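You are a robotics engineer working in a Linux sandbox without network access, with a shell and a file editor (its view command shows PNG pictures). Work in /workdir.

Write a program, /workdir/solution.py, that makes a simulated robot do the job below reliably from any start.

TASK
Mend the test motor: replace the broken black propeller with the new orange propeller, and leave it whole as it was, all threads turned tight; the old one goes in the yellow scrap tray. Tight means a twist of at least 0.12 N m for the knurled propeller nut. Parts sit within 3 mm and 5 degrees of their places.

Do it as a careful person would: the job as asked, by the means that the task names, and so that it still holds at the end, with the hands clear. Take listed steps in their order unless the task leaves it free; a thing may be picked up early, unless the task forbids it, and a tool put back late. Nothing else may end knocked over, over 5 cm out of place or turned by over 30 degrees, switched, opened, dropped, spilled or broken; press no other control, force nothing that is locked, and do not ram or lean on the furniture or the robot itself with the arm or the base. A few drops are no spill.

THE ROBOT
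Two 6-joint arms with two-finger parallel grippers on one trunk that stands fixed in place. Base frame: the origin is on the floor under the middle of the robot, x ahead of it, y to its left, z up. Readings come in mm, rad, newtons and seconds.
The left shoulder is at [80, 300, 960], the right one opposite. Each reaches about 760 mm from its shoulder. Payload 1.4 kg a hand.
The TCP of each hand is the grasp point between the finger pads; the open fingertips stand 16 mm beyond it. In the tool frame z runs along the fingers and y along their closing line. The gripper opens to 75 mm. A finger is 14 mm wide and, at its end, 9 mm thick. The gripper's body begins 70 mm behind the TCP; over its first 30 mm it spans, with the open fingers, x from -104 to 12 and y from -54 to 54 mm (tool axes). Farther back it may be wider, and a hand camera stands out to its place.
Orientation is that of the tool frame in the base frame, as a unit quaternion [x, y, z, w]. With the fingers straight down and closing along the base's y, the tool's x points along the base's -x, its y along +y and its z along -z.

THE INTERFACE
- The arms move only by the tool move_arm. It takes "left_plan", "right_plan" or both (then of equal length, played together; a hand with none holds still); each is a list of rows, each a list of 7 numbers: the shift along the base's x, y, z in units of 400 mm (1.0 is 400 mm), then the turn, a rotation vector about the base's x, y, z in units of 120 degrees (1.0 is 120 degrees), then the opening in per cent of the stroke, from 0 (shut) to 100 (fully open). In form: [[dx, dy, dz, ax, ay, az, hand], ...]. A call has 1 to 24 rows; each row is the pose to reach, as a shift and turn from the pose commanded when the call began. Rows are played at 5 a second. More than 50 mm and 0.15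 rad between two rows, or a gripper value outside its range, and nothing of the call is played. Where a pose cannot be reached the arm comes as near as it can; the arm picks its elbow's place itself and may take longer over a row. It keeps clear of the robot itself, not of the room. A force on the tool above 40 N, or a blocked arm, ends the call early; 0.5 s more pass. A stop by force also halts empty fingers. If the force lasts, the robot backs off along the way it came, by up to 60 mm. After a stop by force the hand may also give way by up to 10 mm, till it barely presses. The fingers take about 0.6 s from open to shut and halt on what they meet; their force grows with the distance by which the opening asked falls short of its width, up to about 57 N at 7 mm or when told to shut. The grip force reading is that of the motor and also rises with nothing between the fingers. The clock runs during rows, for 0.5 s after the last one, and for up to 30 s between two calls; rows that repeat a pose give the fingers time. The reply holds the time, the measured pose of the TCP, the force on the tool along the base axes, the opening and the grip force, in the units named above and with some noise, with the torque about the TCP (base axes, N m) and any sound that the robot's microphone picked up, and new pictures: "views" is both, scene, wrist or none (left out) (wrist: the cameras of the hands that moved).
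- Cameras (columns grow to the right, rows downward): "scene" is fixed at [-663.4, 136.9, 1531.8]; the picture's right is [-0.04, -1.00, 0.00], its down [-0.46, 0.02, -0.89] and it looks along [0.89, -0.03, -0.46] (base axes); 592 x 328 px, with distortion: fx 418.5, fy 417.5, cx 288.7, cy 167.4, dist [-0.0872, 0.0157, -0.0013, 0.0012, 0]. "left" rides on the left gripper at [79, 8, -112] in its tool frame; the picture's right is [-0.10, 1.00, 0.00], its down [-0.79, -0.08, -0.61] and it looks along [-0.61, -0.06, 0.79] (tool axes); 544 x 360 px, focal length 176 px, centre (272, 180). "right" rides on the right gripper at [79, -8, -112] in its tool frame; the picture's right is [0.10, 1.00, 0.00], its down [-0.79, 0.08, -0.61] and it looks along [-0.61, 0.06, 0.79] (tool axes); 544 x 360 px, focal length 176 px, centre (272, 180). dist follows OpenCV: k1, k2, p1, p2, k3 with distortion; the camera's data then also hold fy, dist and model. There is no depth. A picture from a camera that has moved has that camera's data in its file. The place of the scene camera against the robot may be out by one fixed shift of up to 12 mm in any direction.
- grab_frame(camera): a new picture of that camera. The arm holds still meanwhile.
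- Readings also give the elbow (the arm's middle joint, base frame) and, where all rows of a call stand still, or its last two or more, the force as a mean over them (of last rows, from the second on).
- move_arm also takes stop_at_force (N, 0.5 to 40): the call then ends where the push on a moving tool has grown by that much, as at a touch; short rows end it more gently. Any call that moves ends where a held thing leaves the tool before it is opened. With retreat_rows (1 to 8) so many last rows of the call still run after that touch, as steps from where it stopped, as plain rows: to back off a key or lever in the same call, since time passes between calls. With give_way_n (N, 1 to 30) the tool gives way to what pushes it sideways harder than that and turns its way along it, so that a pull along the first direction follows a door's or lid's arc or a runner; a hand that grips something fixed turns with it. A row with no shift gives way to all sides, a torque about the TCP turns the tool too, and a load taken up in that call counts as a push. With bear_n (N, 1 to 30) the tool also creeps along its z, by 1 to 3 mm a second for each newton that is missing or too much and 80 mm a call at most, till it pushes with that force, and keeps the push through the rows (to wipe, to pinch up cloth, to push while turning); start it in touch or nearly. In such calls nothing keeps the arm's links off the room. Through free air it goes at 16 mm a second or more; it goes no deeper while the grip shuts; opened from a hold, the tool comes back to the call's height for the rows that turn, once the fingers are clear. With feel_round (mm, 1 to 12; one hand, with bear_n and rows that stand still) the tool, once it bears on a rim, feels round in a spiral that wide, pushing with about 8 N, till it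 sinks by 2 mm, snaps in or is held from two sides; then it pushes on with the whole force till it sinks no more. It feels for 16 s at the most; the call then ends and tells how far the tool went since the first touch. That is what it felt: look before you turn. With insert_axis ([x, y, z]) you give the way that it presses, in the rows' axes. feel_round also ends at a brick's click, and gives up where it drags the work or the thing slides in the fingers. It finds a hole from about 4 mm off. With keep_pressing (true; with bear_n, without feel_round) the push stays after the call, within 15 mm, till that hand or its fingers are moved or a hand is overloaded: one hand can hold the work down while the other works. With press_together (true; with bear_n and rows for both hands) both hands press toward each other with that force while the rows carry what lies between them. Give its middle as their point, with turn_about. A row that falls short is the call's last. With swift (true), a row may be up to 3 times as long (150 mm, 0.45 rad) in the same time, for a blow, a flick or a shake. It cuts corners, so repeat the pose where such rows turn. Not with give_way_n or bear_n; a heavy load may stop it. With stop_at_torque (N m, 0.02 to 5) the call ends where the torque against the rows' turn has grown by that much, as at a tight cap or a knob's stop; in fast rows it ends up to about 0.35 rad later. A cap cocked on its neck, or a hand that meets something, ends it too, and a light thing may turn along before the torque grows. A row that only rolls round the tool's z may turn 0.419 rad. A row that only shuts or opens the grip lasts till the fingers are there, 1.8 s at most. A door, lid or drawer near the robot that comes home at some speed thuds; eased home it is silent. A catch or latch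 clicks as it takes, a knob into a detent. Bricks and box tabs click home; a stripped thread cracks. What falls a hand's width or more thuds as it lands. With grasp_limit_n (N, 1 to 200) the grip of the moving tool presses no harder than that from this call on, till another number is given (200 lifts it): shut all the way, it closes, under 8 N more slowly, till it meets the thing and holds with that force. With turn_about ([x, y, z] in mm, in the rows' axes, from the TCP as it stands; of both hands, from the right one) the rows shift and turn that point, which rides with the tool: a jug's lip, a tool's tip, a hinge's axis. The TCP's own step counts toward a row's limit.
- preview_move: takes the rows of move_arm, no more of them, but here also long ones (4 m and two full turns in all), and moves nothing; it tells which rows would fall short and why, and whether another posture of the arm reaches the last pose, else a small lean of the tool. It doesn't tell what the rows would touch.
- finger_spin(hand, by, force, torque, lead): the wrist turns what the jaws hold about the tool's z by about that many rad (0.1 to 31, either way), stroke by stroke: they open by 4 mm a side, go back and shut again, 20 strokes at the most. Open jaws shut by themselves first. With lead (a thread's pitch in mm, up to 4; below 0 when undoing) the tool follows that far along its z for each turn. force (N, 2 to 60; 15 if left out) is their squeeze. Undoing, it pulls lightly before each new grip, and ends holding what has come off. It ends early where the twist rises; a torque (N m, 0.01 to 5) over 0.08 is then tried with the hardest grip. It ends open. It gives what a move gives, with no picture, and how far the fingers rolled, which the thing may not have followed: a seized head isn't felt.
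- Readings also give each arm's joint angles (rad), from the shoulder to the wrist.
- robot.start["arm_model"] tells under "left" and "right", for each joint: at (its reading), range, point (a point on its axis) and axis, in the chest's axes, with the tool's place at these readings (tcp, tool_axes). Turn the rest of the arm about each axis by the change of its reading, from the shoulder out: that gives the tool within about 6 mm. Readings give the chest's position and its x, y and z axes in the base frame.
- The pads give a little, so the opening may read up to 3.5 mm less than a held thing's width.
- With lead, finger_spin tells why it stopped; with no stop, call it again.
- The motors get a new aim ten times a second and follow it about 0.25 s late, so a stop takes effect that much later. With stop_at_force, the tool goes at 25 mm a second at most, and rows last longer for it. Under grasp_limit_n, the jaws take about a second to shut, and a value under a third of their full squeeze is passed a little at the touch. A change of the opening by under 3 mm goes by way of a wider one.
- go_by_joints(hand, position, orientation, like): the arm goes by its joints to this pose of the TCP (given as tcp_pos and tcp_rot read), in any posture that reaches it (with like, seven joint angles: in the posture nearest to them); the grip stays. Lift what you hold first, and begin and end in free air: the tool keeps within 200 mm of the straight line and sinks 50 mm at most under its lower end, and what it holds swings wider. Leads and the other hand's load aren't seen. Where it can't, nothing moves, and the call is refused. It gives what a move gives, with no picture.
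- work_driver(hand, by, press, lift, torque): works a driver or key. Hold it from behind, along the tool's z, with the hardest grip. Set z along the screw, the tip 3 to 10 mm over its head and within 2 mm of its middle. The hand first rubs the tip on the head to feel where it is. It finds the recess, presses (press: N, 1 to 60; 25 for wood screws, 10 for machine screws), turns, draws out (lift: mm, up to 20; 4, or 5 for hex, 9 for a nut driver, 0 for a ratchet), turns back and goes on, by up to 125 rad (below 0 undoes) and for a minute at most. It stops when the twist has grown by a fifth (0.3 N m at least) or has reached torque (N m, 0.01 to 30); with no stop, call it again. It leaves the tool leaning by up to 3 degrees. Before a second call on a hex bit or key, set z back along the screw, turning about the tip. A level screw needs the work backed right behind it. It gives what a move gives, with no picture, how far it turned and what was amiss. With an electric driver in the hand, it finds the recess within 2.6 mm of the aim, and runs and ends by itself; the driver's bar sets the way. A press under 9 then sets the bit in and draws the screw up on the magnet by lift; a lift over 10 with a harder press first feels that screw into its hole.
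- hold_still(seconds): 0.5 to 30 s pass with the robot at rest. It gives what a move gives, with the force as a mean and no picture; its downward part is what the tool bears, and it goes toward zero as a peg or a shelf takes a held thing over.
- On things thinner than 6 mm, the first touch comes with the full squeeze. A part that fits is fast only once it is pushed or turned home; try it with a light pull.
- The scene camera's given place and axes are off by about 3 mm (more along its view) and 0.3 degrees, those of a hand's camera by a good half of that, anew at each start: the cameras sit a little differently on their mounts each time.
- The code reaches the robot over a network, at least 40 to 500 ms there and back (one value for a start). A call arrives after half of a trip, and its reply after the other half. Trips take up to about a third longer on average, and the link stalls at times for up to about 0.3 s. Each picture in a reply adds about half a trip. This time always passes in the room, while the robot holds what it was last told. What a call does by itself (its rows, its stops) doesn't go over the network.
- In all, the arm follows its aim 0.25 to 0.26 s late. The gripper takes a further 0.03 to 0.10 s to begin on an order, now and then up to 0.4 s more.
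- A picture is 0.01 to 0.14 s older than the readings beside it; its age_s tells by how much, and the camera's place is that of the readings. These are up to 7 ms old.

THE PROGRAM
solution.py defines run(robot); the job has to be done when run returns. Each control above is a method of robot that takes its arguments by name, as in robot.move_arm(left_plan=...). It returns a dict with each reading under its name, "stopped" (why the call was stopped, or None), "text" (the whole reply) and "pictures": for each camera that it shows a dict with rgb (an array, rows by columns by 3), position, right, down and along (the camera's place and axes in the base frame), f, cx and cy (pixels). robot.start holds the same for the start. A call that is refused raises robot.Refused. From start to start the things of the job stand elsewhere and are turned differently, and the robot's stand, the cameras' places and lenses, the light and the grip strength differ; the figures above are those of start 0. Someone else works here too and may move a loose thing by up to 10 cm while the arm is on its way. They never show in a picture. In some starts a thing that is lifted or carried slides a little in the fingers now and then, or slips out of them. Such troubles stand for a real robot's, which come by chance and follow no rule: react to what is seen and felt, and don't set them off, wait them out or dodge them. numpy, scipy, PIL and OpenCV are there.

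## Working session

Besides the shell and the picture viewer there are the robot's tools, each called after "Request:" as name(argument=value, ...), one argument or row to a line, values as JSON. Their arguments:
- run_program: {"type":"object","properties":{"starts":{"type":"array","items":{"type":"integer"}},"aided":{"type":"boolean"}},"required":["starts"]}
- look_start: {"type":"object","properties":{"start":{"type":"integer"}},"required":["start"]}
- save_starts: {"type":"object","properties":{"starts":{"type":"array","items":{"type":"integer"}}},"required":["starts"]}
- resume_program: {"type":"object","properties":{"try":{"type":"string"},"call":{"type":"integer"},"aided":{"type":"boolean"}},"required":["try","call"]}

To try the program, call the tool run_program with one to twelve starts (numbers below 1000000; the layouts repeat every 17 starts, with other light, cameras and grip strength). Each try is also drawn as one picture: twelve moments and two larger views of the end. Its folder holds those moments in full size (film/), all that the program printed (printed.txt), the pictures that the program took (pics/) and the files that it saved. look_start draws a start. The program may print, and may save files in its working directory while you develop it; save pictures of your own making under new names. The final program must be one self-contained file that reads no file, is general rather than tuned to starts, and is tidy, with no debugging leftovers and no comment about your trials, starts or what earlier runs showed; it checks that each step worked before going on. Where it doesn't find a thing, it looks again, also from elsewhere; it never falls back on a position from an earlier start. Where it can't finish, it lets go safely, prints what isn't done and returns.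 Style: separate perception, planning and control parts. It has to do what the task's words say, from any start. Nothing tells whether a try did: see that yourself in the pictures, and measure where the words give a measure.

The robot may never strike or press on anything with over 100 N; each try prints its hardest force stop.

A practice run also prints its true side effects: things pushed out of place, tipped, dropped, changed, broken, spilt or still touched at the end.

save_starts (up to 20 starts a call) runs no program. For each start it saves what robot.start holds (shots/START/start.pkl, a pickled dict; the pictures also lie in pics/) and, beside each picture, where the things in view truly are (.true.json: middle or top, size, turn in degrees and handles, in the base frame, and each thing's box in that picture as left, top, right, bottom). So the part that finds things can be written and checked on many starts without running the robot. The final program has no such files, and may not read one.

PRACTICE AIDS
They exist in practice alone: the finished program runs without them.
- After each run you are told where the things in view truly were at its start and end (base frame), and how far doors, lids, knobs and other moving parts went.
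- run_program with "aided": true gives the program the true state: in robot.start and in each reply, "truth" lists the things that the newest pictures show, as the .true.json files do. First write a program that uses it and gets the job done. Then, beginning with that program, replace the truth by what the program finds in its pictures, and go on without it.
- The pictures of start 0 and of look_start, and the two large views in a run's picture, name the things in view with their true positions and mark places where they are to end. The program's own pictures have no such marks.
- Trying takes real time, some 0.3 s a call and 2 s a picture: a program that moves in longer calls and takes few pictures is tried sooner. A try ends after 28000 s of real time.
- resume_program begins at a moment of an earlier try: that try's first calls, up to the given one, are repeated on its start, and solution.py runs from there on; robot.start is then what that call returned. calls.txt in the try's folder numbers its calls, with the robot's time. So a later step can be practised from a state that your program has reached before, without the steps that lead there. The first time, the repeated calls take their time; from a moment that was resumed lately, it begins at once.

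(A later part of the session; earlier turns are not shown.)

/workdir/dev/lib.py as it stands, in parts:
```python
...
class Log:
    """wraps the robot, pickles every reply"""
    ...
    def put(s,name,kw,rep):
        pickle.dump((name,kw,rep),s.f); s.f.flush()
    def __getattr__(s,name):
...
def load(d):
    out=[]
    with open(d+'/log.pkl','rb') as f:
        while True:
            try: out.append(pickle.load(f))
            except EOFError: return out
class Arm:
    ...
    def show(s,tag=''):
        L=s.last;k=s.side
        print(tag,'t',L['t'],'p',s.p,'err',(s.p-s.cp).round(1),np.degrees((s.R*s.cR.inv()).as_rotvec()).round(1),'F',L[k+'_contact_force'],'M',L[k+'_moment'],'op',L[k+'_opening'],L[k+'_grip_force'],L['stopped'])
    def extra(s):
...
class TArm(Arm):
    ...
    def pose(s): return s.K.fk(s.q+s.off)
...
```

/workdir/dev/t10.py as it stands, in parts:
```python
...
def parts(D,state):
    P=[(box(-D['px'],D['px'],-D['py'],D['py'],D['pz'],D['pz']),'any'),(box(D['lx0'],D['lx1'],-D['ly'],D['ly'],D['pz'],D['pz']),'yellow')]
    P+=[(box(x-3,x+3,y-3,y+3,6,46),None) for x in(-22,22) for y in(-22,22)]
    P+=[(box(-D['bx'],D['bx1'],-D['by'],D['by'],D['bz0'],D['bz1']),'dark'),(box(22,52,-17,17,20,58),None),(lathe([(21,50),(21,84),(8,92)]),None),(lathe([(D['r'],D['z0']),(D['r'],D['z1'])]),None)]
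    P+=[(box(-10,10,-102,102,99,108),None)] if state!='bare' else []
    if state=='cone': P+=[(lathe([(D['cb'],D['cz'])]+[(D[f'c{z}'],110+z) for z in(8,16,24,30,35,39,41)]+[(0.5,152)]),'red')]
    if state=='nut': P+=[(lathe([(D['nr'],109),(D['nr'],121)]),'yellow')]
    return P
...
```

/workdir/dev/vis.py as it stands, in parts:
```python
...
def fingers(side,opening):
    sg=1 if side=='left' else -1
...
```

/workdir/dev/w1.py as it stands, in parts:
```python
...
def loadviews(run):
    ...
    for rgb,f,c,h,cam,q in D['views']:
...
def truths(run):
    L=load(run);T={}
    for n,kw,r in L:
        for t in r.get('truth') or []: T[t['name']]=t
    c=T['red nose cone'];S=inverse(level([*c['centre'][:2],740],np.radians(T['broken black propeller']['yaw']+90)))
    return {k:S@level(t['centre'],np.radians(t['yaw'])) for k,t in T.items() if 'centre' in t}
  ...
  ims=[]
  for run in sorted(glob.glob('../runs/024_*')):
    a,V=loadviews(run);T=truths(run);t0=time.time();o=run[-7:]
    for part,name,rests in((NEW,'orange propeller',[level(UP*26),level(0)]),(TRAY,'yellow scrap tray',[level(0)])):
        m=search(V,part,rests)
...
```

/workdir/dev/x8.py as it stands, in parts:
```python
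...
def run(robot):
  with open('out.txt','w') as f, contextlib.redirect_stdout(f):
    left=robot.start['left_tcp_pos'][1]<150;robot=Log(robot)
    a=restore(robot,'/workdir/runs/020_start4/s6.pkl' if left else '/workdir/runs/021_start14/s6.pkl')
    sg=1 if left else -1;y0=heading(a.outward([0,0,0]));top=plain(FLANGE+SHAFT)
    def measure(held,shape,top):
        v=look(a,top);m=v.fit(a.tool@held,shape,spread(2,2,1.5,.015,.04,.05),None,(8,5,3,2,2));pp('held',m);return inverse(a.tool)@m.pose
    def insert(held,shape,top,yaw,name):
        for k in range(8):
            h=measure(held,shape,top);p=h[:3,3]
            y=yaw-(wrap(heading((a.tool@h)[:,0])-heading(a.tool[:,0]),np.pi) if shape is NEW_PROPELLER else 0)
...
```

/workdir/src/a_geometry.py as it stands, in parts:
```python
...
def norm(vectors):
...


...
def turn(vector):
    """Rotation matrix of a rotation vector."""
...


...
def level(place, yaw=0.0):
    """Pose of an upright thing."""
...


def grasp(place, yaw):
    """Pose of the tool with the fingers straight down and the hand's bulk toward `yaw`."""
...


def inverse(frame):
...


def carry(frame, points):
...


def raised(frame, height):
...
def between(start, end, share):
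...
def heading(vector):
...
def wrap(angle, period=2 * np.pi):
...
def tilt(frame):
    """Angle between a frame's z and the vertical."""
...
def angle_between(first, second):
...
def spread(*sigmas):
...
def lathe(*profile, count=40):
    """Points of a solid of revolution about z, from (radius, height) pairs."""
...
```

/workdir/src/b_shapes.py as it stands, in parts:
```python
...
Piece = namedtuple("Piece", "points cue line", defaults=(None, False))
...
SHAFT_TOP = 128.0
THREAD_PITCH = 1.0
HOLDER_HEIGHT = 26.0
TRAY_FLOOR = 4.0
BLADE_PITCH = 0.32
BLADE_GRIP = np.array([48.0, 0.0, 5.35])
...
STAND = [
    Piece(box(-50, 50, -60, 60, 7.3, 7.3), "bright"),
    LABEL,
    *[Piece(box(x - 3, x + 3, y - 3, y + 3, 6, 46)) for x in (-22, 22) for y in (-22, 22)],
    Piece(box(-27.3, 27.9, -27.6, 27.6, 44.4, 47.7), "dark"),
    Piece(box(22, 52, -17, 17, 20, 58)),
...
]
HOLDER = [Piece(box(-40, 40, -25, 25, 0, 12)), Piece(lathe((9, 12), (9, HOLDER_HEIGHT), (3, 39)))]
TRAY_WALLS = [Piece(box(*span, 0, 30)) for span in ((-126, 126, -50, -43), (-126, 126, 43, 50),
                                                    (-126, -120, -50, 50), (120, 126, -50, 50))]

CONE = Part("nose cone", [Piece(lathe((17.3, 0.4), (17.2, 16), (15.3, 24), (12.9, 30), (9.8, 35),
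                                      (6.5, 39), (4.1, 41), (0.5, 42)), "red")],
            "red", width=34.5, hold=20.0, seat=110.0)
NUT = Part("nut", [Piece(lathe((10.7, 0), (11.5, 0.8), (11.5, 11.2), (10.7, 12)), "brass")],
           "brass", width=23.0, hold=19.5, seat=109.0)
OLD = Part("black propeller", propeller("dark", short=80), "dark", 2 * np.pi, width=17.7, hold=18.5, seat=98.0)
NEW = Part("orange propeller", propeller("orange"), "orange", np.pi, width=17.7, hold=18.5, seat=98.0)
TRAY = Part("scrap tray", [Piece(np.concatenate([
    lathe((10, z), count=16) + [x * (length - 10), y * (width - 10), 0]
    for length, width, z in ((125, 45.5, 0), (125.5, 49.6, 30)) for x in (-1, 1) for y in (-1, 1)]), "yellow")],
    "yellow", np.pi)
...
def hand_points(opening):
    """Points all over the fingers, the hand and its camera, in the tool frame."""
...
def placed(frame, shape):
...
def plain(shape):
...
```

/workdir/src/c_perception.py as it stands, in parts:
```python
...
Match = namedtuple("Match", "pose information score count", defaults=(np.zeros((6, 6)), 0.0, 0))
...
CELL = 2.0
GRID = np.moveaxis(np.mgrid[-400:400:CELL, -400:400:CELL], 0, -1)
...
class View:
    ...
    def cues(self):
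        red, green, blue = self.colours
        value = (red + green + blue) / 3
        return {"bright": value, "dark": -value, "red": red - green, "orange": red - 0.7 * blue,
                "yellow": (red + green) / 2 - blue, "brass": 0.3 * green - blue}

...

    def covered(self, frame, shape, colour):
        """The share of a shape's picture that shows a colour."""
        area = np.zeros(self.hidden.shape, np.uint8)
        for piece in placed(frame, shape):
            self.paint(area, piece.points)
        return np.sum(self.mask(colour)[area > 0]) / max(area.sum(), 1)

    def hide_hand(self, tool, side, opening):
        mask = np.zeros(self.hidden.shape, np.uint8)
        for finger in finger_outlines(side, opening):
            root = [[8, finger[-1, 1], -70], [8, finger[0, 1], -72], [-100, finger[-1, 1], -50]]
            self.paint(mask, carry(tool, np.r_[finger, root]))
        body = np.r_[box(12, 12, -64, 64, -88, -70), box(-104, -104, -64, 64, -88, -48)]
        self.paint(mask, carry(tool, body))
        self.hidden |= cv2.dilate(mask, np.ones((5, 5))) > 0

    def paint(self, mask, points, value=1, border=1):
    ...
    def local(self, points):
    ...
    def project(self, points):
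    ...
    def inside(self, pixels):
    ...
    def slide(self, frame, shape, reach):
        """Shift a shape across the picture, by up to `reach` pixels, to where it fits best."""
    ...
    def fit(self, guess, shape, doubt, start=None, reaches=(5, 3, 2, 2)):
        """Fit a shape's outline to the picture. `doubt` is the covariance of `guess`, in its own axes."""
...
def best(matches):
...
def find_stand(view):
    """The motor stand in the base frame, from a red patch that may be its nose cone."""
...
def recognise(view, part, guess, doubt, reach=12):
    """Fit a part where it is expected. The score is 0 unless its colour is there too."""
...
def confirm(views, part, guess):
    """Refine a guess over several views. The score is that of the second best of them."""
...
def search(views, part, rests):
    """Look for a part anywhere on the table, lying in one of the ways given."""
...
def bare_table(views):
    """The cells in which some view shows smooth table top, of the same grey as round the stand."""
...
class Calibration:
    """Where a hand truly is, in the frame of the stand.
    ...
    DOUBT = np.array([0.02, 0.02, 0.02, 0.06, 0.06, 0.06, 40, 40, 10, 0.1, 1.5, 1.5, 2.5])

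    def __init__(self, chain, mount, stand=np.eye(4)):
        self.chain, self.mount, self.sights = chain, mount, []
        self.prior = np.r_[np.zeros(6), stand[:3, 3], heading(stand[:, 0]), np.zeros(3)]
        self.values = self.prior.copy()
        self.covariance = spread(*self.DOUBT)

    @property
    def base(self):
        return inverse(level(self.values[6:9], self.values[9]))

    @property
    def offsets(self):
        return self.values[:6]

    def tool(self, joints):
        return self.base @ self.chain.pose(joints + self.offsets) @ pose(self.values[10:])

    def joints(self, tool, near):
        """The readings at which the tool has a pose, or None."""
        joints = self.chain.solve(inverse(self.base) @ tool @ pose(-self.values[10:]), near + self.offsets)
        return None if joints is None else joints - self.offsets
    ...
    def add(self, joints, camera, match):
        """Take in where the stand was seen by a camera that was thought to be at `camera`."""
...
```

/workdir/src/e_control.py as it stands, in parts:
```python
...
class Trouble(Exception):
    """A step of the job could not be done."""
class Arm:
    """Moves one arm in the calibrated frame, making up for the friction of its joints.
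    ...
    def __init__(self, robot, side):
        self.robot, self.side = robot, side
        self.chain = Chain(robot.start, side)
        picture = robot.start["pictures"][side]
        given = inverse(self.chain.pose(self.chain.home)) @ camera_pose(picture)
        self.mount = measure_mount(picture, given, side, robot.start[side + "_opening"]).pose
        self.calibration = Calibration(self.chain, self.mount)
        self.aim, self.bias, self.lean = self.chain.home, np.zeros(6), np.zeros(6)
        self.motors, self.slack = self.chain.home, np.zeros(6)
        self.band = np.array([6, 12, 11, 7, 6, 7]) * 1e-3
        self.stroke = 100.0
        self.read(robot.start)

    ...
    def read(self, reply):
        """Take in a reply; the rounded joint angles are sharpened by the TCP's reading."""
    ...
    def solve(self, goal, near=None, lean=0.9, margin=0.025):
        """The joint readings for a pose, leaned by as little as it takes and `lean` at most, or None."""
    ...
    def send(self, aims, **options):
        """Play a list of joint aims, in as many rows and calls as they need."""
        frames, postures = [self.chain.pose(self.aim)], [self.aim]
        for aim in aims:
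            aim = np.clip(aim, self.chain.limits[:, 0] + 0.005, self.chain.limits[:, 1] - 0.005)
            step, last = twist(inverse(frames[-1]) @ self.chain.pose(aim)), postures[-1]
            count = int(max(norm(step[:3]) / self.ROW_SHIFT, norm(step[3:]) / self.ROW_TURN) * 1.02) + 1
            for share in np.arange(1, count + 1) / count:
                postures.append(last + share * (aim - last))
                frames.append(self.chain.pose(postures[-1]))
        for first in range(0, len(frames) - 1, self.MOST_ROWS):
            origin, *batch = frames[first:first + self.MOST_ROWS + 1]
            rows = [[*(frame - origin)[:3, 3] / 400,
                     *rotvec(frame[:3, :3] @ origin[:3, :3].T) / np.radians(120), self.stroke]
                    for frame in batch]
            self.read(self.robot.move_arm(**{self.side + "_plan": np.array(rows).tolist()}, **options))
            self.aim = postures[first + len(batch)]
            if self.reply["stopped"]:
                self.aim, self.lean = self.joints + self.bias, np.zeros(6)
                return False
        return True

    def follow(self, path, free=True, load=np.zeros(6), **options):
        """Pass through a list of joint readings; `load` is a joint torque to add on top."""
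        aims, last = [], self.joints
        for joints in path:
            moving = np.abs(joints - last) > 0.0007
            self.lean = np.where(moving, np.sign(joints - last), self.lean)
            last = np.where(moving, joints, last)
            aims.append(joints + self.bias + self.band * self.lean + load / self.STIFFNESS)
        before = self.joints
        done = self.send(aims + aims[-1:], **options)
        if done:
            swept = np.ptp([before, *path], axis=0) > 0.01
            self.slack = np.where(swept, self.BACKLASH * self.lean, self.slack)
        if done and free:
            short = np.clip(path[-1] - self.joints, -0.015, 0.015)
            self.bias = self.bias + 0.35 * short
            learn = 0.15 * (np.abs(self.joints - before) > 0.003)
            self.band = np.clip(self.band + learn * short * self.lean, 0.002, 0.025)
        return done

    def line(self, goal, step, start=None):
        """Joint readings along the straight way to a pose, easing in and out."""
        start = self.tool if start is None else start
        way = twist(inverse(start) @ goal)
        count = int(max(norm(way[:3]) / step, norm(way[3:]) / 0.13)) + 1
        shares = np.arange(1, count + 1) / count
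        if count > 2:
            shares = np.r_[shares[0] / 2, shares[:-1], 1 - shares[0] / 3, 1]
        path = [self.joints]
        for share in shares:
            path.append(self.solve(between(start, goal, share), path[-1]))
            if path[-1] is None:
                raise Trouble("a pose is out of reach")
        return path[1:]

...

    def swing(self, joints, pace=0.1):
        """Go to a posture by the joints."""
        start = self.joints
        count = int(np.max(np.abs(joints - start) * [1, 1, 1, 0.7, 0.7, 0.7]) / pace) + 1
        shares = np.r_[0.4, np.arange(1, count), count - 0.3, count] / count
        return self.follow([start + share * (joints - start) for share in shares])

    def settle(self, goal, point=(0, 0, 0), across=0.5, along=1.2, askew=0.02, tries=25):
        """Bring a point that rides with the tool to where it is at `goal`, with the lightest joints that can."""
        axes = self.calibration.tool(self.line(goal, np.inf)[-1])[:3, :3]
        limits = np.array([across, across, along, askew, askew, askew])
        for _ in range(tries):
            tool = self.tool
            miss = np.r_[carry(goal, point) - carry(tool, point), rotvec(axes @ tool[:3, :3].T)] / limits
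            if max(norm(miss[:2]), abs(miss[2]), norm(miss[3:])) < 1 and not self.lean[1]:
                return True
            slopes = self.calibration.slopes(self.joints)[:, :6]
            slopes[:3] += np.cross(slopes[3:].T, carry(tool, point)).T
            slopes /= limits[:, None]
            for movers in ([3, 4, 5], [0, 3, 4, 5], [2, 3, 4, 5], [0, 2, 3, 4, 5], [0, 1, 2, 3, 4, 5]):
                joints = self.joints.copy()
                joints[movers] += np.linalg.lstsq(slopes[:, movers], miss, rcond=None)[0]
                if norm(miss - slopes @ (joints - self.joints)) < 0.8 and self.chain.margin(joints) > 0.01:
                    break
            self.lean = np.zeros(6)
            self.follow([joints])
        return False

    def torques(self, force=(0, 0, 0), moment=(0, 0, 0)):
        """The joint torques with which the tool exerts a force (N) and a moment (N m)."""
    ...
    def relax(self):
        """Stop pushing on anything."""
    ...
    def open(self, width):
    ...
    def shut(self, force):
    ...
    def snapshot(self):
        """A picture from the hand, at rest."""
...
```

View /workdir/dev/m.png

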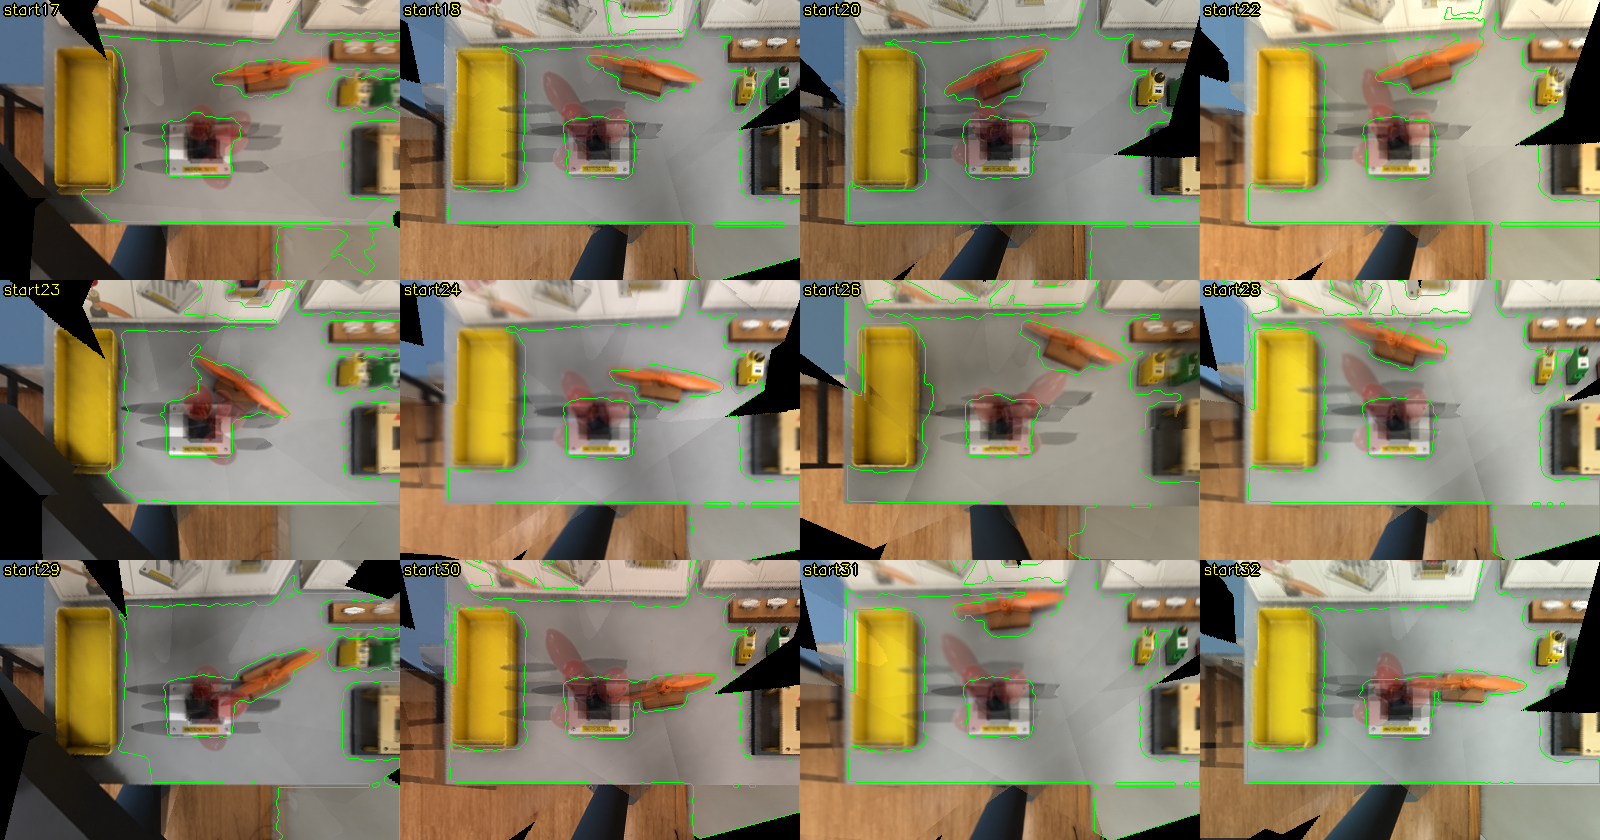

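```bash
cd /workdir; python3 - <<'E'
p='/workdir/src/c_perception.py';s=open(p).read()
s=s.replace('"brass": 0.3 * green - blue}','"brass": 0.9 * green - 0.4 * red - blue}')
a=s.index('    def covered(');b=s.index('    def hide_hand(')
s=s[:a]+'''    def area(self, shape):
        mask = np.zeros(self.hidden.shape, np.uint8)
        for piece in shape:
            self.paint(mask, piece.points)
        return mask > 0

    def covered(self, frame, shape, colour):
        """The share of a shape's picture that shows a colour."""
        area = self.area(placed(frame, shape))
        return self.mask(colour)[area].sum() / max(area.sum(), 1)

    def lacks(self, part, place, others):
        """Whether a part's place is in plain sight, past the `others`, and the part is not there."""
        area = self.area(placed(place, part.shape))
        free = area & ~self.hidden & ~self.area(others)
        middle = carry(place, part.middle)
        return (self.inside(self.project(middle)) and self.local(middle)[2] > 50 and free.sum() > 0.6 * area.sum()
                and self.mask(part.colour)[free].mean() < 0.15)

'''+s[b:]
open(p,'w').write(s)
p='/workdir/src/b_shapes.py';s=open(p).read()
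s=s.replace('''HOLDER = [Piece(box(-40, 40, -25, 25, 0, 12)), Piece(lathe((9, 12), (9, HOLDER_HEIGHT), (3, 39)))]
''','''HOLDER = [Piece(box(-40, 40, -25, 25, 0, 12)), Piece(lathe((9, 12), (9, HOLDER_HEIGHT), (3, 39)))]
ROBOT_FRONT = [Piece(box(-200, 205, -450, 450, 780, 925))]
''')
open(p,'w').write(s)
p='/workdir/src/e_control.py';s=open(p).read()
s=s.replace('''                self.aim, self.lean = self.joints + self.bias, np.zeros(6)
                return False
        return True
''','''                self.aim, self.lean = self.joints + self.bias, np.zeros(6)
                raise Trouble(f"the arm was stopped ({self.reply['stopped']})")
''')
s=s.replace('''        done = self.send(aims + aims[-1:], **options)
        if done:
            swept = np.ptp([before, *path], axis=0) > 0.01
            self.slack = np.where(swept, self.BACKLASH * self.lean, self.slack)
        if done and free:
''','''        self.send(aims + aims[-1:])
        swept = np.ptp([before, *path], axis=0) > 0.01
        self.slack = np.where(swept, self.BACKLASH * self.lean, self.slack)
        if free:
''').replace('''0.002, 0.025)
        return done
''','''0.002, 0.025)
''').replace("load=np.zeros(6), **options):","load=np.zeros(6)):")
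a=s.index('    def line(');b=s.index('    def swing(')
s=s[:a]+'''    def trace(self, course, count):
        """Joint readings along a course, a function from 0..1 to poses, easing in and out."""
        shares = np.arange(1, count + 1) / count
        if count > 2:
            shares = np.r_[shares[0] / 2, shares[:-1], 1 - shares[0] / 3, 1]
        path = [self.joints]
        for share in shares:
            path.append(self.solve(course(share), path[-1]))
            if path[-1] is None:
                raise Trouble("a pose is out of reach")
        return path[1:]

    def move(self, goal, step=25.0, **options):
        """Go straight to a pose, by `step` a row."""
        start = self.tool
        count = int(max(norm((goal - start)[:3, 3]) / step, angle_between(start, goal) / 0.13)) + 1
        self.follow(self.trace(lambda share: between(start, goal, share), count), **options)

    def screw(self, start, angle, rise, **options):
        """From the pose `start`, turn about the shaft while rising. Gives the pose aimed at."""
        def course(share):
            return level(UP * rise * share, angle * share) @ start
        self.follow(self.trace(course, int(abs(angle) / 0.13) + 1), **options)
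        return course(1)

'''+s[b:]
s=s.replace("        return self.follow([start + share","        self.follow([start + share")
s=s.replace("self.calibration.tool(self.line(goal, np.inf)[-1])[:3, :3]","self.calibration.tool(self.trace(lambda _: goal, 1)[0])[:3, :3]")
s=s.replace('''    @property
    def shoulder(self):''','''    @property
    def twist(self):
        """The torque that the tool bears about the vertical, in N m."""
        return self.reply[self.side + "_moment"][2]

    @property
    def shoulder(self):''')
open(p,'w').write(s)
E
cat > src/d_planning.py <<'E'


# =============================================================================
# Planning
# =============================================================================

# A way to take hold of a part. With a `square` grip it can go straight onto the shaft.
Grip = namedtuple("Grip", "tool opening width square")

PAD = np.array([0.0, 0.0, 10.0])
STROKE = 1.6


def hover(tool, height):
    """A pose on the way to or from a grip: straight above it at first, then back along the fingers."""
    return raised(tool, min(height, 22)) @ pose(-UP * max(height - 22, 0))


def gap(points, frame, shape):
    """The least distance from some points to the boxes round a shape's pieces."""
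    points = carry(inverse(frame), points)
    return min(norm(points - np.clip(points, piece.points.min(0), piece.points.max(0))).min() for piece in shape)


def on_shaft(place):
    return norm(place[:2, 3]) < 4 and place[2, 3] > 90


def on_holder(place):
    return abs(place[2, 3] - HOLDER_HEIGHT) < 9 and tilt(place) < 0.15


def in_tray(place, tray):
    points = carry(inverse(tray) @ place, OLD.points)
    return (np.abs(points) < [126, 50, 45]).all() and points[:, 2].mean() < 25


class Planner:
    """Chooses grips, viewpoints and places to set things down, for one arm."""

    def __init__(self, arm, table, places):
        self.arm, self.places, self.holder = arm, places, None
        self.room = CELL * cv2.distanceTransform(table.astype(np.uint8), cv2.DIST_L2, 5)

    def yaw(self, place=(0, 0, 0)):
        """The heading of the arm's plane through a place."""
        return heading(self.arm.outward(place))

    def obstacles(self, but):
        things = [(np.eye(4), STAND), (self.arm.calibration.base, ROBOT_FRONT)]
        if self.holder is not None:
            things.append((self.holder, HOLDER))
        return things + [(place, TRAY_WALLS if part is TRAY else part.shape)
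                         for part, place in self.places.items() if part is not but]

    def clearance(self, tool, opening, part):
        """How near the hand comes to anything but `part` on its way to a pose."""
        hand = hand_points(opening)
        points = np.concatenate([carry(hover(tool, height), hand) for height in (0, 15, 35, 60, 90, 120)])
        return min(gap(points, place, shape) for place, shape in self.obstacles(part))

    def reach(self, tool, point):
        """The pose leaned about a point of the tool until it is in easy reach, and a cost; or None."""
        joints = self.arm.solve(hover(tool, 40), margin=0.05)
        if joints is None:
            return None, np.inf
        axes = self.arm.calibration.tool(joints)[:3, :3]
        leaned = pose(carry(tool, point) - axes @ point, axes)
        cost = 60 * angle_between(tool, leaned) + 12 * max(0, 1.1 - joints[2]) + abs(joints[5]) ** 2
        return leaned, cost

    # ---- grips

    def grips(self, part, place):
        """Grips on a part, before reach and clearance are looked at, each with a cost."""
        if part.period:
            yaws = heading(place[:, 0]) + np.array([0, np.pi])
        else:
            yaws = self.yaw(place[:3, 3]) + np.linspace(-2, 2, 17)
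        opening = part.width + 19
        if not (part is NEW and on_holder(place)):
            for pitch in [0] if on_shaft(place) else [0, -0.35, 0.45]:
                for yaw in yaws:
                    tool = grasp(place[:3, 3] + UP * part.hold, yaw) @ pose(PAD, turn([0, pitch, 0])) @ pose(-PAD)
                    yield Grip(tool, opening, part.width, not pitch), 40 if pitch else 0
        if part.period and not on_shaft(place):
            for side in (0, np.pi):
                blade = place @ level(0, side) @ pose(BLADE_GRIP, turn([BLADE_PITCH, 0, 0]))
                for yaw in (0, np.pi):
                    yield Grip(blade @ grasp(0, yaw) @ pose(-PAD), 44, 20, False), 30

    def grip(self, part, place):
        """The best grip on a part, or None."""
        floor = min(carry(place, part.points)[:, 2].min(), 5 if on_holder(place) else np.inf) + 1
        chosen, least = None, np.inf
        for grip, cost in self.grips(part, place):
            tool, strain = self.reach(grip.tool, PAD)
            if cost + strain >= least:
                continue
            hand = carry(tool, hand_points(grip.opening))
            lift = max(0, floor - hand[:, 2].min())
            square = grip.square and angle_between(tool, grip.tool) < 0.02
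            clearance = self.clearance(raised(tool, lift), grip.opening, part)
            stray = norm(hand[hand[:, 2] < 110, :2]).max(initial=0)
            cost += strain + 4 * lift + 30 * (square != grip.square) + 3 * max(0, 12 - clearance) + 0.08 * stray
            if cost < least and clearance > 1 and lift < 8:
                chosen, least = grip._replace(tool=raised(tool, lift), square=square), cost
        return chosen

    # ---- places

    def spot(self, part, hold, opening):
        """Where on the bare table to set down a part that the hand holds at `hold`, or None."""
        cells = GRID[::6, ::6][(self.room[::6, ::6] > 25) & (norm(GRID[::6, ::6]) < 230)]
        options = []
        for yaw in np.radians(np.arange(0, 360, 15)):
            outline = carry(level(0, yaw), part.points[::3])[:, :2]
            under = np.round((cells[:, None] + outline - GRID[0, 0]) / CELL).astype(int)
            room = self.room[under[..., 0], under[..., 1]].min(1)
            strain = np.abs(norm(cells - self.arm.shoulder[:2]) - 340)
            costs = 0.5 * norm(cells) - np.minimum(room, 50) + np.maximum(strain - 60, 0)
            options += [(cost, *cell, yaw) for cost, cell in zip(costs[room > 10], cells[room > 10])]
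        for _, x, y, yaw in sorted(options):
            place = level([x, y, 0], yaw)
            tool = place @ inverse(hold)
            if (abs(wrap(heading(-tool[:, 0]) - self.yaw(place[:3, 3]))) < 2.1
                    and min(gap(carry(place, part.points), *thing) for thing in self.obstacles(part)) > 25
                    and self.arm.solve(hover(tool, 40), lean=0, margin=0.05) is not None
                    and self.clearance(tool, opening, part) > 12):
                grip = self.grip(part, place)
                if grip and grip.square:
                    return place
        return None

    def over_tray(self, hold, opening):
        """The tool's pose for leaving the old propeller in the tray, or None."""
        chosen, least = None, np.inf
        for along in (-15, 0, 15):
            for yaw in (0, np.pi):
                place = self.places[TRAY] @ level([along, 0, 0], yaw) @ pose([-11, 0, 0])
                tool, cost = self.reach(place @ inverse(hold), hold[:3, 3])
                if tool is None:
                    continue
                points = np.r_[carry(tool @ hold, OLD.points), carry(tool, hand_points(opening))]
                tool = raised(tool, TRAY_FLOOR + 2 - points[:, 2].min())
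                for lift in range(0, 30, 3):
                    if self.clearance(raised(tool, lift), opening, OLD) > 6:
                        if cost + lift + 0.1 * abs(along) < least:
                            chosen, least = raised(tool, lift), cost + lift + 0.1 * abs(along)
                        break
        return chosen

    def mounting_yaw(self, part, hold, yaws):
        """Of the yaws that a held part may have on the shaft, the easiest for the arm."""
        return min(yaws, key=lambda yaw: self.reach(level(UP * part.seat, yaw) @ inverse(hold), PAD)[1])

    def viewpoints(self, places):
        """Poses from which the hand's camera sees all round some places."""
        for place in places:
            outward = self.arm.outward(place)
            for back, side in ((0, -1.2), (0, 1.2), (0, 0), (100, 0), (100, 1.4), (100, -1.4)):
                point = np.r_[place[:2], 190 + 0.2 * back] - back * outward
                if 200 < norm((point - self.arm.shoulder)[:2]) < 520:
                    yield grasp(point, heading(outward) + side)
E
cat > src/f_job.py <<'E'


# =============================================================================
# The job
# =============================================================================

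class Hand:
    """The working arm's skills, and what it knows of where the parts are."""

    TRAVEL_HEIGHT = 182.0
    SQUEEZE = 25.0

    def __init__(self, arm):
        self.arm, self.planner = arm, None
        self.places = {OLD: level(UP * OLD.seat, -np.pi / 2), NUT: level(UP * NUT.seat), CONE: level(UP * CONE.seat)}
        self.held = self.hold = self.grip = None

    # ---- seeing

    def shapes(self, but=None):
        """The parts at their places, as things that hide others."""
        if self.held:
            self.places[self.held] = self.arm.tool @ self.hold
        return [piece for part, place in self.places.items() if part not in (but, TRAY)
                for piece in placed(place, plain(part.shape))]

    def look(self):
        """Take a picture, and correct the calibration by it if the stand is in sight."""
        arm = self.arm
        view, doubt = arm.snapshot(), arm.calibration.doubt(arm.joints)
        shape = STAND + self.shapes()
        if self.held is not CONE and on_shaft(self.places[CONE]):
            shape += placed(self.places[CONE], CONE.shape)
        match = view.fit(np.eye(4), shape, doubt)
        if match.score < 0.7:
            match = best([match, view.fit(np.eye(4), shape, 4 * doubt, view.slide(np.eye(4), shape, 25), (8, 5, 3, 2))])
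        view.calibrated = match.score > 0.6 and match.count > 30
        if view.calibrated:
            arm.calibration.add(arm.joints, view.camera, match)
            view.camera = arm.tool @ arm.mount
        return view

    def sees(self, view, part):
        """Whether a part is about where it was; its place is brought up to date."""
        place = self.places[part]
        if on_shaft(place):
            doubt = spread(0.3, 0.3, 2, 0.01, 0.01, 0.1)
        else:
            doubt = spread(6, 6, 3 if part.period else 1, 0.02, 0.02, 0.1)
        match = recognise(view, part, place, doubt)
        if match.score > 0.55:
            self.places[part] = match.pose
        return match.score > 0.55

    def seek(self, part, views=()):
        """Look round for a part until two pictures agree on where it is."""
        rests = [np.eye(4)] + [level(UP * HOLDER_HEIGHT)] * (part is NEW)
        last = self.places.get(part, np.eye(4))[:3, 3]
        views, viewpoints = list(views), self.planner.viewpoints([np.zeros(3), last])
        while True:
            match = search(views, part, rests) if len(views) > 1 else Match(None)
            if match.score > 0.6:
                break
            viewpoint = next(viewpoints, None)
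            if viewpoint is None:
                raise Trouble(f"the {part.name} is nowhere to be seen")
            self.travel(viewpoint)
            views = views[-5:] + [self.look()]
        self.places[part] = match.pose
        if part is NEW and on_holder(match.pose):
            self.planner.holder = level([*match.pose[:2, 3], 0], heading(match.pose[:, 0]))

    def has_moved(self, view):
        """Whether a part has left its place on the table; if so it is found again."""
        for part, place in self.places.items():
            if part not in (self.held, OLD) and not on_shaft(place) and view.lacks(part, place, STAND + self.shapes(part)):
                self.seek(part, [view])
                return True
        return False

    def check_hold(self):
        if abs(self.arm.opening - self.grip.width + 1) > 4:
            raise Trouble(f"the {self.held.name} is not between the fingers")

    def measure_hold(self):
        """See how the held part lies in the fingers."""
        view = self.look()
        self.check_hold()
        doubt = spread(2, 0.5, 0.3 if self.held is NUT else 1.5, 0.015, 0.04 if self.held.period else 0.02, 0.03)
        match = view.fit(self.arm.tool @ self.hold, self.held.shape, doubt, None, (8, 5, 3, 2, 2))
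        if match.score > 0.4:
            self.hold = inverse(self.arm.tool) @ match.pose
        return view

    @property
    def height(self):
        """Of the held part's underside."""
        return (self.arm.tool @ self.hold)[2, 3]

    # ---- moving things

    def travel(self, goal):
        """Go to a pose, over the top of everything unless it is close by."""
        arm = self.arm
        if norm((goal - arm.tool)[:2, 3]) > 25 or angle_between(goal, arm.tool) > 0.3:
            if arm.tool[2, 3] < self.TRAVEL_HEIGHT - 10:
                arm.move(raised(arm.tool, self.TRAVEL_HEIGHT - arm.tool[2, 3]))
            joints = arm.solve(raised(goal, max(0, self.TRAVEL_HEIGHT - goal[2, 3])))
            if joints is None:
                raise Trouble("a pose is out of reach")
            arm.swing(joints)
        if norm((goal - arm.tool)[:3, 3]) > 5:
            arm.move(goal)

    def approach(self, part):
        """Bring the open fingers round a part. Gives the grip, or None if things have moved meanwhile."""
        first = self.places[part]
        grip = self.planner.grip(part, first)
        if grip is None:
            raise Trouble(f"there is no way to grip the {part.name}")
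        tool = grip.tool
        for height in (45, 18):
            self.travel(hover(tool, height))
            self.arm.open(grip.opening)
            view = self.look()
            if self.has_moved(view):
                return None
            if not self.sees(view, part) and not on_shaft(first):
                self.seek(part, [view])
                return None
            place = self.places[part]
            if norm((place - first)[:3, 3]) > 12:
                return None
            turned = wrap(heading(place[:, 0]) - heading(first[:, 0])) if part.period else 0
            tool = level(place[:3, 3], turned) @ pose(-first[:3, 3]) @ grip.tool
        self.arm.move(raised(tool, 3), 6)
        self.arm.settle(tool, PAD, *((0.8, 1.2) if grip.square else (2, 2)))
        return grip

    def take_hold(self, part, grip):
        """Shut the fingers on a part."""
        self.arm.shut(self.SQUEEZE)
        place = self.places[part]
        yaw = heading(place[:, 0]) if part.period else heading(-self.arm.tool[:, 0])
        self.held, self.grip = part, grip
        self.hold = inverse(self.arm.tool) @ level(place[:3, 3], yaw)
        self.hold[1, 3] *= not grip.square
        self.check_hold()

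    def lift(self):
        """Draw the held part straight up and clear of what it stood on."""
        start, before = self.arm.tool, self.height
        rise = SHAFT_TOP + 15 - before if on_shaft(start @ self.hold) else 22
        self.arm.move(raised(start, rise), 3, free=False)
        if self.height < before + rise - 10:
            self.let_go()
            raise Trouble("a part does not come off")
        self.arm.move(hover(start, max(rise + 5, 45)), 10)
        self.measure_hold()

    def pick_up(self, part):
        for _ in range(5):
            grip = self.approach(part)
            if grip:
                self.take_hold(part, grip)
                self.lift()
                return
        raise Trouble(f"the {part.name} does not stay where it was seen")

    def let_go(self):
        if self.held:
            self.places[self.held], self.held = self.arm.tool @ self.hold, None
        self.arm.relax()
        self.arm.open(self.grip.opening)

    def put_down(self):
        """Set the held part on a free spot of the table."""
        part = self.held
        for _ in range(3):
            place = self.planner.spot(part, self.hold, self.grip.opening)
            if place is None:
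                raise Trouble(f"there is no room for the {part.name}")
            self.travel(hover(place @ inverse(self.hold), 35))
            if not self.has_moved(self.measure_hold()):
                break
        tool = place @ inverse(self.hold)
        self.travel(hover(tool, 22))
        self.arm.move(raised(tool, 6), 6)
        self.arm.move(raised(tool, -4), 2, free=False)
        self.check_hold()
        self.let_go()
        self.arm.move(hover(tool, 22), 8)
        self.arm.move(hover(tool, 45))
        self.places[part] = level([*self.places[part][:2, 3], 0], heading(self.places[part][:, 0]))
        view = self.look()
        if not self.sees(view, part):
            self.seek(part, [view])

    def fetch(self, part):
        """Pick a part up squarely, by way of the table if the first grip cannot be square."""
        for _ in range(4):
            self.pick_up(part)
            if self.grip.square:
                return
            self.put_down()
        raise Trouble(f"the {part.name} cannot be gripped squarely")

    # ---- work on the shaft

    def aim_at_shaft(self, yaw, offset):
        """Hold the part just over the shaft, `offset` beside it. Gives the tool's pose."""
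        place = level(UP * (SHAFT_TOP + 3.5), yaw) @ pose([*offset, 0])
        if self.height > SHAFT_TOP + 12 or norm(self.arm.tool[:2, 3]) > 20:
            self.travel(raised(place, 16) @ inverse(self.hold))
            self.measure_hold()
            self.arm.move(raised(place, 3) @ inverse(self.hold), 6)
        if not self.measure_hold().calibrated:
            raise Trouble("the motor is not in sight")
        tool = place @ inverse(self.hold)
        self.arm.settle(tool, self.hold[:3, 3], along=1.8)
        return tool

    def push_down(self, tool, height):
        """From a pose over the shaft, aim the held part's underside at a height."""
        self.arm.move(raised(tool, height - (tool @ self.hold)[2, 3]), 2, free=False)
        self.check_hold()

    def thread_on(self, yaw):
        """Lower the held part until the shaft is well inside its hole. Gives the pose it started from."""
        for offset in ((0, 0), (0, 0), (1.2, 0), (-1.2, 0), (0, 1.2), (0, -1.2), (0, 0), (2.4, 0), (-2.4, 0),
                       (1.2, 1.2), (-1.2, -1.2), (1.2, -1.2), (-1.2, 1.2)):
            tool = self.aim_at_shaft(yaw, offset)
            self.push_down(tool, SHAFT_TOP - 8)
            if self.height < SHAFT_TOP - 1.5:
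                self.push_down(tool, SHAFT_TOP - 18)
                if self.height < SHAFT_TOP - 8:
                    return tool
            if self.held is NUT:
                self.hold = self.hold @ pose(UP * (SHAFT_TOP - self.height))
            self.arm.move(raised(tool @ pose(), SHAFT_TOP + 6 - (tool @ self.hold)[2, 3]), 3, free=False)
        raise Trouble(f"the {self.held.name} does not go onto the shaft")

    def regrip_nut(self, yaw, squeeze):
        """Take hold of the nut on the shaft with the hand at a yaw. Gives the tool's pose."""
        arm = self.arm
        tool = grasp(UP * (self.places[NUT][2, 3] + NUT.hold), yaw)
        if norm((tool - arm.tool)[:3, 3]) > 10:
            self.travel(raised(tool, 25))
            arm.open(NUT.width + 19)
            self.look()
            arm.move(raised(tool, 3), 6)
        else:
            now = self.planner.yaw() + wrap(heading(-arm.tool[:, 0]) - self.planner.yaw())
            arm.screw(grasp(tool[:3, 3], now), yaw - now, 0)
        self.sees(self.look(), NUT)
        arm.settle(tool, PAD, across=1.2, along=1.5)
        self.grip = Grip(tool, NUT.width + 19, NUT.width, True)
        arm.shut(squeeze)
        self.held, self.hold = NUT, inverse(arm.tool) @ level(UP * self.places[NUT][2, 3], yaw)
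        self.check_hold()
        return tool

    def release_nut(self, height):
        self.let_go()
        self.places[NUT] = level(UP * height)

    def recover(self):
        """After a mishap, get the hand empty and clear, and find the part that it held."""
        arm, part = self.arm, self.held
        if part and abs(arm.opening - self.grip.width + 1) < 4 and not on_shaft(arm.tool @ self.hold):
            arm.move(raised(arm.tool, 20), 4, free=False)
            self.put_down()
            return
        if part:
            self.let_go()
        if arm.tool[2, 3] < self.TRAVEL_HEIGHT:
            arm.move(hover(arm.tool, 40), 5, free=False)
        if part:
            self.seek(part)


class Job:
    """The steps of the job. Each can be begun again from wherever a mishap has left the parts."""

    TIGHT = 0.24

    def __init__(self, robot):
        self.arms = [Arm(robot, side) for side in ("left", "right")]
        self.hand = None

    def steps(self):
        return [("find the motor, the tray and the new propeller", self.survey),
                ("take off the nose cone", self.take_off_cone),
                ("take off the nut", self.take_off_nut),
                ("put the old propeller in the tray", self.scrap_old),
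                ("fit the new propeller", self.fit_new),
                ("put the nut on", self.start_nut),
                ("tighten the nut", self.tighten_nut),
                ("put the nose cone back", self.fit_cone)]

    def find_motor(self):
        """Look over the table with both hands. Gives the stand's pose in the base frame."""
        for arm in self.arms:
            arm.move(raised(arm.chain.pose(arm.chain.home), 60), 40)
        for inward, distance in ((0.52, 350), (0.15, 350), (0.8, 350), (0.52, 260)):
            matches = []
            for arm, sign in zip(self.arms, (-1, 1)):
                place = np.r_[arm.shoulder[:2], 1010] + turn(UP * sign * inward) @ [distance, 0, 0]
                arm.swing(arm.solve(arm.leaned(grasp(place, sign * inward), 0.44)))
                matches.append(find_stand(arm.snapshot()))
                arm.swing(arm.solve(raised(arm.chain.pose(arm.chain.home), 60)))
            if best(matches).score > 0.7:
                return best(matches).pose
        raise Trouble("the motor is nowhere to be seen")

    def survey(self):
        if self.hand is None:
            stand = self.find_motor()
            arm = min(self.arms, key=lambda arm: norm(arm.shoulder - stand[:3, 3]))
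            arm.calibration = Calibration(arm.chain, arm.mount, stand)
            self.hand = Hand(arm)
        hand, arm = self.hand, self.hand.arm
        outward, views = arm.outward(np.zeros(3)), []
        arm.swing(arm.solve(arm.leaned(grasp(UP * 260 - 70 * outward, heading(outward)), 0.3)))
        views.append(hand.look())
        for side in (-1.2, 1.2, 0):
            arm.swing(arm.solve(grasp(UP * 192, heading(outward) + side)))
            views.append(hand.look())
        views = [view for view in views if view.calibrated]
        if len(views) < 3:
            raise Trouble("the motor is not where it was seen")
        hand.planner = Planner(arm, bare_table(views), hand.places)
        hand.seek(NEW, views)
        hand.seek(TRAY, views)
        hand.places[OLD] = confirm(views, OLD, hand.places[OLD]).pose

    def take_off_cone(self):
        if on_shaft(self.hand.places[CONE]):
            self.hand.pick_up(CONE)
            self.hand.put_down()

    def take_off_nut(self):
        hand, arm = self.hand, self.hand.arm
        if not on_shaft(hand.places[NUT]):
            return
        rise = THREAD_PITCH * STROKE / np.pi
        for stroke in range(24):
            tool = hand.regrip_nut(hand.planner.yaw() - STROKE, 25 if stroke else 60)
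            height = hand.places[NUT][2, 3] + rise
            tool = arm.screw(tool, 2 * STROKE, rise, free=False)
            before = hand.height
            arm.move(raised(arm.tool, 6), 3, free=False)
            if hand.height > before + 2.5:
                hand.lift()
                hand.put_down()
                return
            hand.release_nut(height)
        raise Trouble("the nut does not come off")

    def scrap_old(self):
        hand, arm = self.hand, self.hand.arm
        if in_tray(hand.places[OLD], hand.places[TRAY]):
            return
        hand.pick_up(OLD)
        opening = hand.grip.width + 15
        for height in (80, 45):
            tool = hand.planner.over_tray(hand.hold, opening)
            if tool is None:
                raise Trouble("the tray is out of reach")
            hand.travel(raised(tool, height))
            view = hand.measure_hold()
            if not hand.sees(view, TRAY):
                hand.seek(TRAY, [view])
        tool = hand.planner.over_tray(hand.hold, opening)
        hand.travel(raised(tool, 40))
        arm.move(raised(tool, 10), 10)
        arm.move(tool, 3, free=False)
        hand.grip = hand.grip._replace(opening=opening)
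        hand.let_go()
        arm.move(hover(tool, 70), 12)
        place = hand.places[OLD]
        hand.places[OLD] = level([*place[:2, 3], TRAY_FLOOR], heading(place[:, 0]))
        view = hand.look()
        hand.sees(view, TRAY)
        if not hand.sees(view, OLD):
            hand.seek(OLD, [view])
        if not in_tray(hand.places[OLD], hand.places[TRAY]):
            raise Trouble("the old propeller is not in the tray")

    def fit_new(self):
        hand = self.hand
        if not on_shaft(hand.places[NEW]):
            hand.fetch(NEW)
            tool = hand.thread_on(hand.planner.mounting_yaw(NEW, hand.hold, (-np.pi / 2, np.pi / 2)))
            hand.push_down(tool, NEW.seat - 3)
            hand.let_go()
            hand.arm.move(raised(hand.arm.tool, 40), 10)
            hand.places[NEW][:2, 3] = 0
        if not hand.sees(hand.look(), NEW) or abs(hand.places[NEW][2, 3] - NEW.seat) > 2.5:
            raise Trouble("the new propeller is not on its seat")

    def start_nut(self):
        hand = self.hand
        if not on_shaft(hand.places[NUT]):
            hand.fetch(NUT)
            tool = hand.thread_on(hand.planner.yaw() + STROKE)
            hand.measure_hold()
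            hand.release_nut(hand.height)

    def tighten_nut(self):
        hand, arm = self.hand, self.hand.arm
        for stroke in range(24):
            tool = hand.regrip_nut(hand.planner.yaw() + STROKE, 25)
            height = hand.places[NUT][2, 3]
            count = 8 if height < NUT.seat + 2 else 2
            for _ in range(count):
                drop = THREAD_PITCH * STROKE / np.pi / count
                tool = arm.screw(tool, -2 * STROKE / count, -drop, free=False, load=arm.torques(-3 * UP))
                height -= drop
                if arm.twist > self.TIGHT:
                    hand.release_nut(height)
                    arm.move(raised(arm.tool, 30), 10)
                    return
            hand.release_nut(height)
        raise Trouble("the nut does not get tight")

    def fit_cone(self):
        hand = self.hand
        hand.fetch(CONE)
        yaw = hand.planner.mounting_yaw(CONE, hand.hold, hand.planner.yaw() + np.linspace(-1.5, 1.5, 13))
        tool = hand.aim_at_shaft(yaw, (0, 0))
        for depth in (-8, 0, 5, 10, 15, 20):
            hand.push_down(tool, CONE.seat - depth)
            if "click" in hand.arm.reply["text"]:
                break
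        hand.let_go()
        hand.arm.move(raised(hand.arm.tool, 45), 10)
        hand.places[CONE][:2, 3] = 0
        hand.sees(hand.look(), CONE)
E
cat > dev/main.py <<'E'
"""dev driver: traces the job, saves it after each step, and resumes from a saved state"""
from core import *
import core,contextlib,os,traceback,io,time
from lib import Log
PARTS={p.name:p for p in(CONE,NUT,OLD,NEW,TRAY)}
def f1(x): return '['+' '.join('%.1f'%v for v in x)+']'
def ps(T): return 'None' if T is None else f1(T[:3,3])+' y%.0f t%.1f'%(np.degrees(heading(T[:,0])),np.degrees(min(tilt(T),np.pi-tilt(T))))
class P(pickle.Pickler):
    def persistent_id(s,o):
        if isinstance(o,Part): return o.name
        if isinstance(o,Log): return 'robot'
        if isinstance(o,dict) and 'pictures' in o: return 'reply'
def unpickle(path,robot):
    class U(pickle.Unpickler):
        def persistent_load(s,k): return robot if k=='robot' else robot.start if k=='reply' else PARTS[k]
    return U(open(path,'rb')).load()
def key(r): return '%.1f_%.1f_%.1f'%(r['t'],r['left_tcp_pos'][0],r['right_tcp_pos'][0])
G={}
def say(*a): print('%4d %4.0f'%(G['base']+G['robot'].n,G['robot'].last['t']),*a,flush=True)
def save(tag):
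    with open('ck_%s.pkl'%key(G['robot'].last),'wb') as f: P(f).dump((G['job'],G['step'],G['base']+G['robot'].n,G.get('S')))
    say('SAVED',tag)
NAMES={'red nose cone':CONE,'knurled propeller nut':NUT,'broken black propeller':OLD,'orange propeller':NEW}
def truth(part):
    for t in G['robot'].last.get('truth') or []:
        if NAMES.get(t['name']) is part and 'centre' in t and G.get('S') is not None:
            c=carry(G['S'],t['centre'])-part.middle;return ' TRUE %s y%.0f t%d'%(f1(c),t['yaw']+np.degrees(heading(G['S'][:,0])),t['tilt'])
    return ''
def wrapm(cls,name,after,before=None):
    f=getattr(cls,name)
    def g(s,*a,**k):
        n=G['robot'].n;b=before(s,*a,**k) if before else None;r=f(s,*a,**k);after(s,r,G['robot'].n-n,b,*a,**k);return r
    setattr(cls,name,g)
def trace():
    if G.get('traced'): return
    G['traced']=1
    def sent(s,r,n,b,*a,**k):
        h=[l for l in s.reply['text'].split('\n') if l.startswith('heard')]
        if h: say(' ',*h)
    wrapm(Arm,'send',sent)
    wrapm(Arm,'settle',lambda s,r,n,b,*a,**k:(not r or n>9) and say('  settle',r,n))
    wrapm(Arm,'screw',lambda s,r,n,b,*a,**k:s.stroke==0 and say('  screw %.2f M %.2f lag %.0f z %.1f op %.1f'%(a[1],s.twist,(s.aim-s.joints)[5]*1e3,s.tool[2,3],s.opening),s.reply[s.side+'_contact_force']))
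    wrapm(Hand,'look',lambda s,r,n,b:r.calibrated or say('  (no stand)'))
    wrapm(Hand,'sees',lambda s,r,n,b,v,p:say(' sees' if r else ' MISSES',p.name,ps(s.places[p]),truth(p)))
    wrapm(Hand,'seek',lambda s,r,n,b,p,*a:say(' FOUND',p.name,ps(s.places[p]),truth(p)),lambda s,p,*a:say(' seek',p.name))
    wrapm(Hand,'measure_hold',lambda s,r,n,b:say(' hold',f1(s.hold[:3,3]),'d',f1(twist(inverse(b)@s.hold)*[1,1,1,57,57,57]),'at',ps(s.arm.tool@s.hold),truth(s.held)),lambda s:s.hold)
    wrapm(Hand,'take_hold',lambda s,r,n,b,p,g:say(' took',p.name,ps(s.arm.tool),'square' if g.square else 'askew','op',s.arm.opening))
    wrapm(Hand,'push_down',lambda s,r,n,b,t,h:say(' push',h,'->',ps(s.arm.tool@s.hold),s.arm.reply[s.arm.side+'_contact_force']))
    wrapm(Hand,'aim_at_shaft',lambda s,r,n,b,y,o:say(' aimed',o,ps(s.arm.tool@s.hold)))
    wrapm(Planner,'spot',lambda s,r,n,b,p,*a:say(' spot',p.name,ps(r)))
def drive(robot,stop=99,patch=None):
  with open('out.txt','w') as f, contextlib.redirect_stdout(f):
    start=robot.start;robot=Log(robot);G.update(robot=robot,base=0,step=0,S=None);trace()
    ck=glob.glob('/workdir/runs/*/ck_%s.pkl'%key(start)) if start['t']>0 else []
    if ck: job,G['step'],G['base'],G['S']=unpickle(sorted(ck)[0],robot)
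    else:
        job=Job(robot);T={t['name']:t for t in start.get('truth') or []}
        if 'red nose cone' in T: G['S']=inverse(level([*T['red nose cone']['centre'][:2],740],np.radians(T['red nose cone']['yaw']+90)))
    G['job']=job
    if patch and patch(job): return
    steps=job.steps()
    while G['step']<min(stop,len(steps)):
        name,step=steps[G['step']];say('STEP',G['step'],name)
        for attempt in range(3):
            try:
                if attempt and job.hand: job.hand.recover()
                step();break
            except Trouble as e: say('TROUBLE',e,'| op',job.hand and job.hand.arm.opening);job.hand and save('trouble')
            except Exception: say(traceback.format_exc());return
        else: return
        G['step']+=1;save(G['step'])
    say('END')
def run(robot): drive(robot)
E
python3 - <<'E'
p='/workdir/dev/lib.py';s=open(p).read()
s=s.replace("        pickle.dump((name,kw,rep),s.f); s.f.flush()","        s.last=rep;pickle.dump((name,kw,rep),s.f); s.f.flush()")
open(p,'w').write(s)
E
cat > dev/w2.py <<'E'
from w1 import *
from main import ps,f1
for run in sorted(glob.glob('../runs/024_*'))[int(sys.argv[1]):int(sys.argv[2])]:
    a,V=loadviews(run);T=truths(run);t0=time.time();h=Hand(a);P=Planner(a,bare_table(V),h.places);h.planner=P
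    n=T['orange propeller'];h.places[NEW]=raised(n,-5);P.holder=raised(n,-31);h.places[TRAY]=raised(T['yellow scrap tray'],-15)@level(0,np.pi/2)
    o=run[-7:]+' '+a.side+' y0 %.0f'%np.degrees(P.yaw())
    def tl(t): return f1(t[:3,3])+' y%.0f l%.0f'%(np.degrees(heading(-t[:,0])),180-np.degrees(tilt(t)))
    for part in(CONE,NUT,OLD,NEW):
        g=P.grip(part,h.places[part]);o+='\n   %s grip %s'%(part.name[:6],g and tl(g.tool));hold=inverse(g.tool)@(h.places[part] if part.period else level(h.places[part][:3,3],heading(-g.tool[:,0])))
        if part is OLD: t=P.over_tray(hold,33);o+=' tray '+tl(t);h.places[OLD]=t@hold
        else:
            s=P.spot(part,hold,g.opening);o+=' spot '+(s is not None and tl(s@inverse(hold))+' '+f1(s[:2,3]) or 'NONE')
            if s is not None: h.places[part]=s;o+=' regrip '+tl(P.grip(part,s).tool)
    print(o.replace('.0',''),'%.1fs'%(time.time()-t0))
E
cd dev; python3 w2.py 0 12
```

```text
Traceback (most recent call last):
  File "/workdir/dev/w2.py", line 10, in <module>
    if part is OLD: t=P.over_tray(hold,33);o+=' tray '+tl(t);h.places[OLD]=t@hold
                                                       ~~^^^
  File "/workdir/dev/w2.py", line 7, in tl
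    def tl(t): return f1(t[:3,3])+' y%.0f l%.0f'%(np.degrees(heading(-t[:,0])),180-np.degrees(tilt(t)))
                         ~^^^^^^
TypeError: 'NoneType' object is not subscriptable
```

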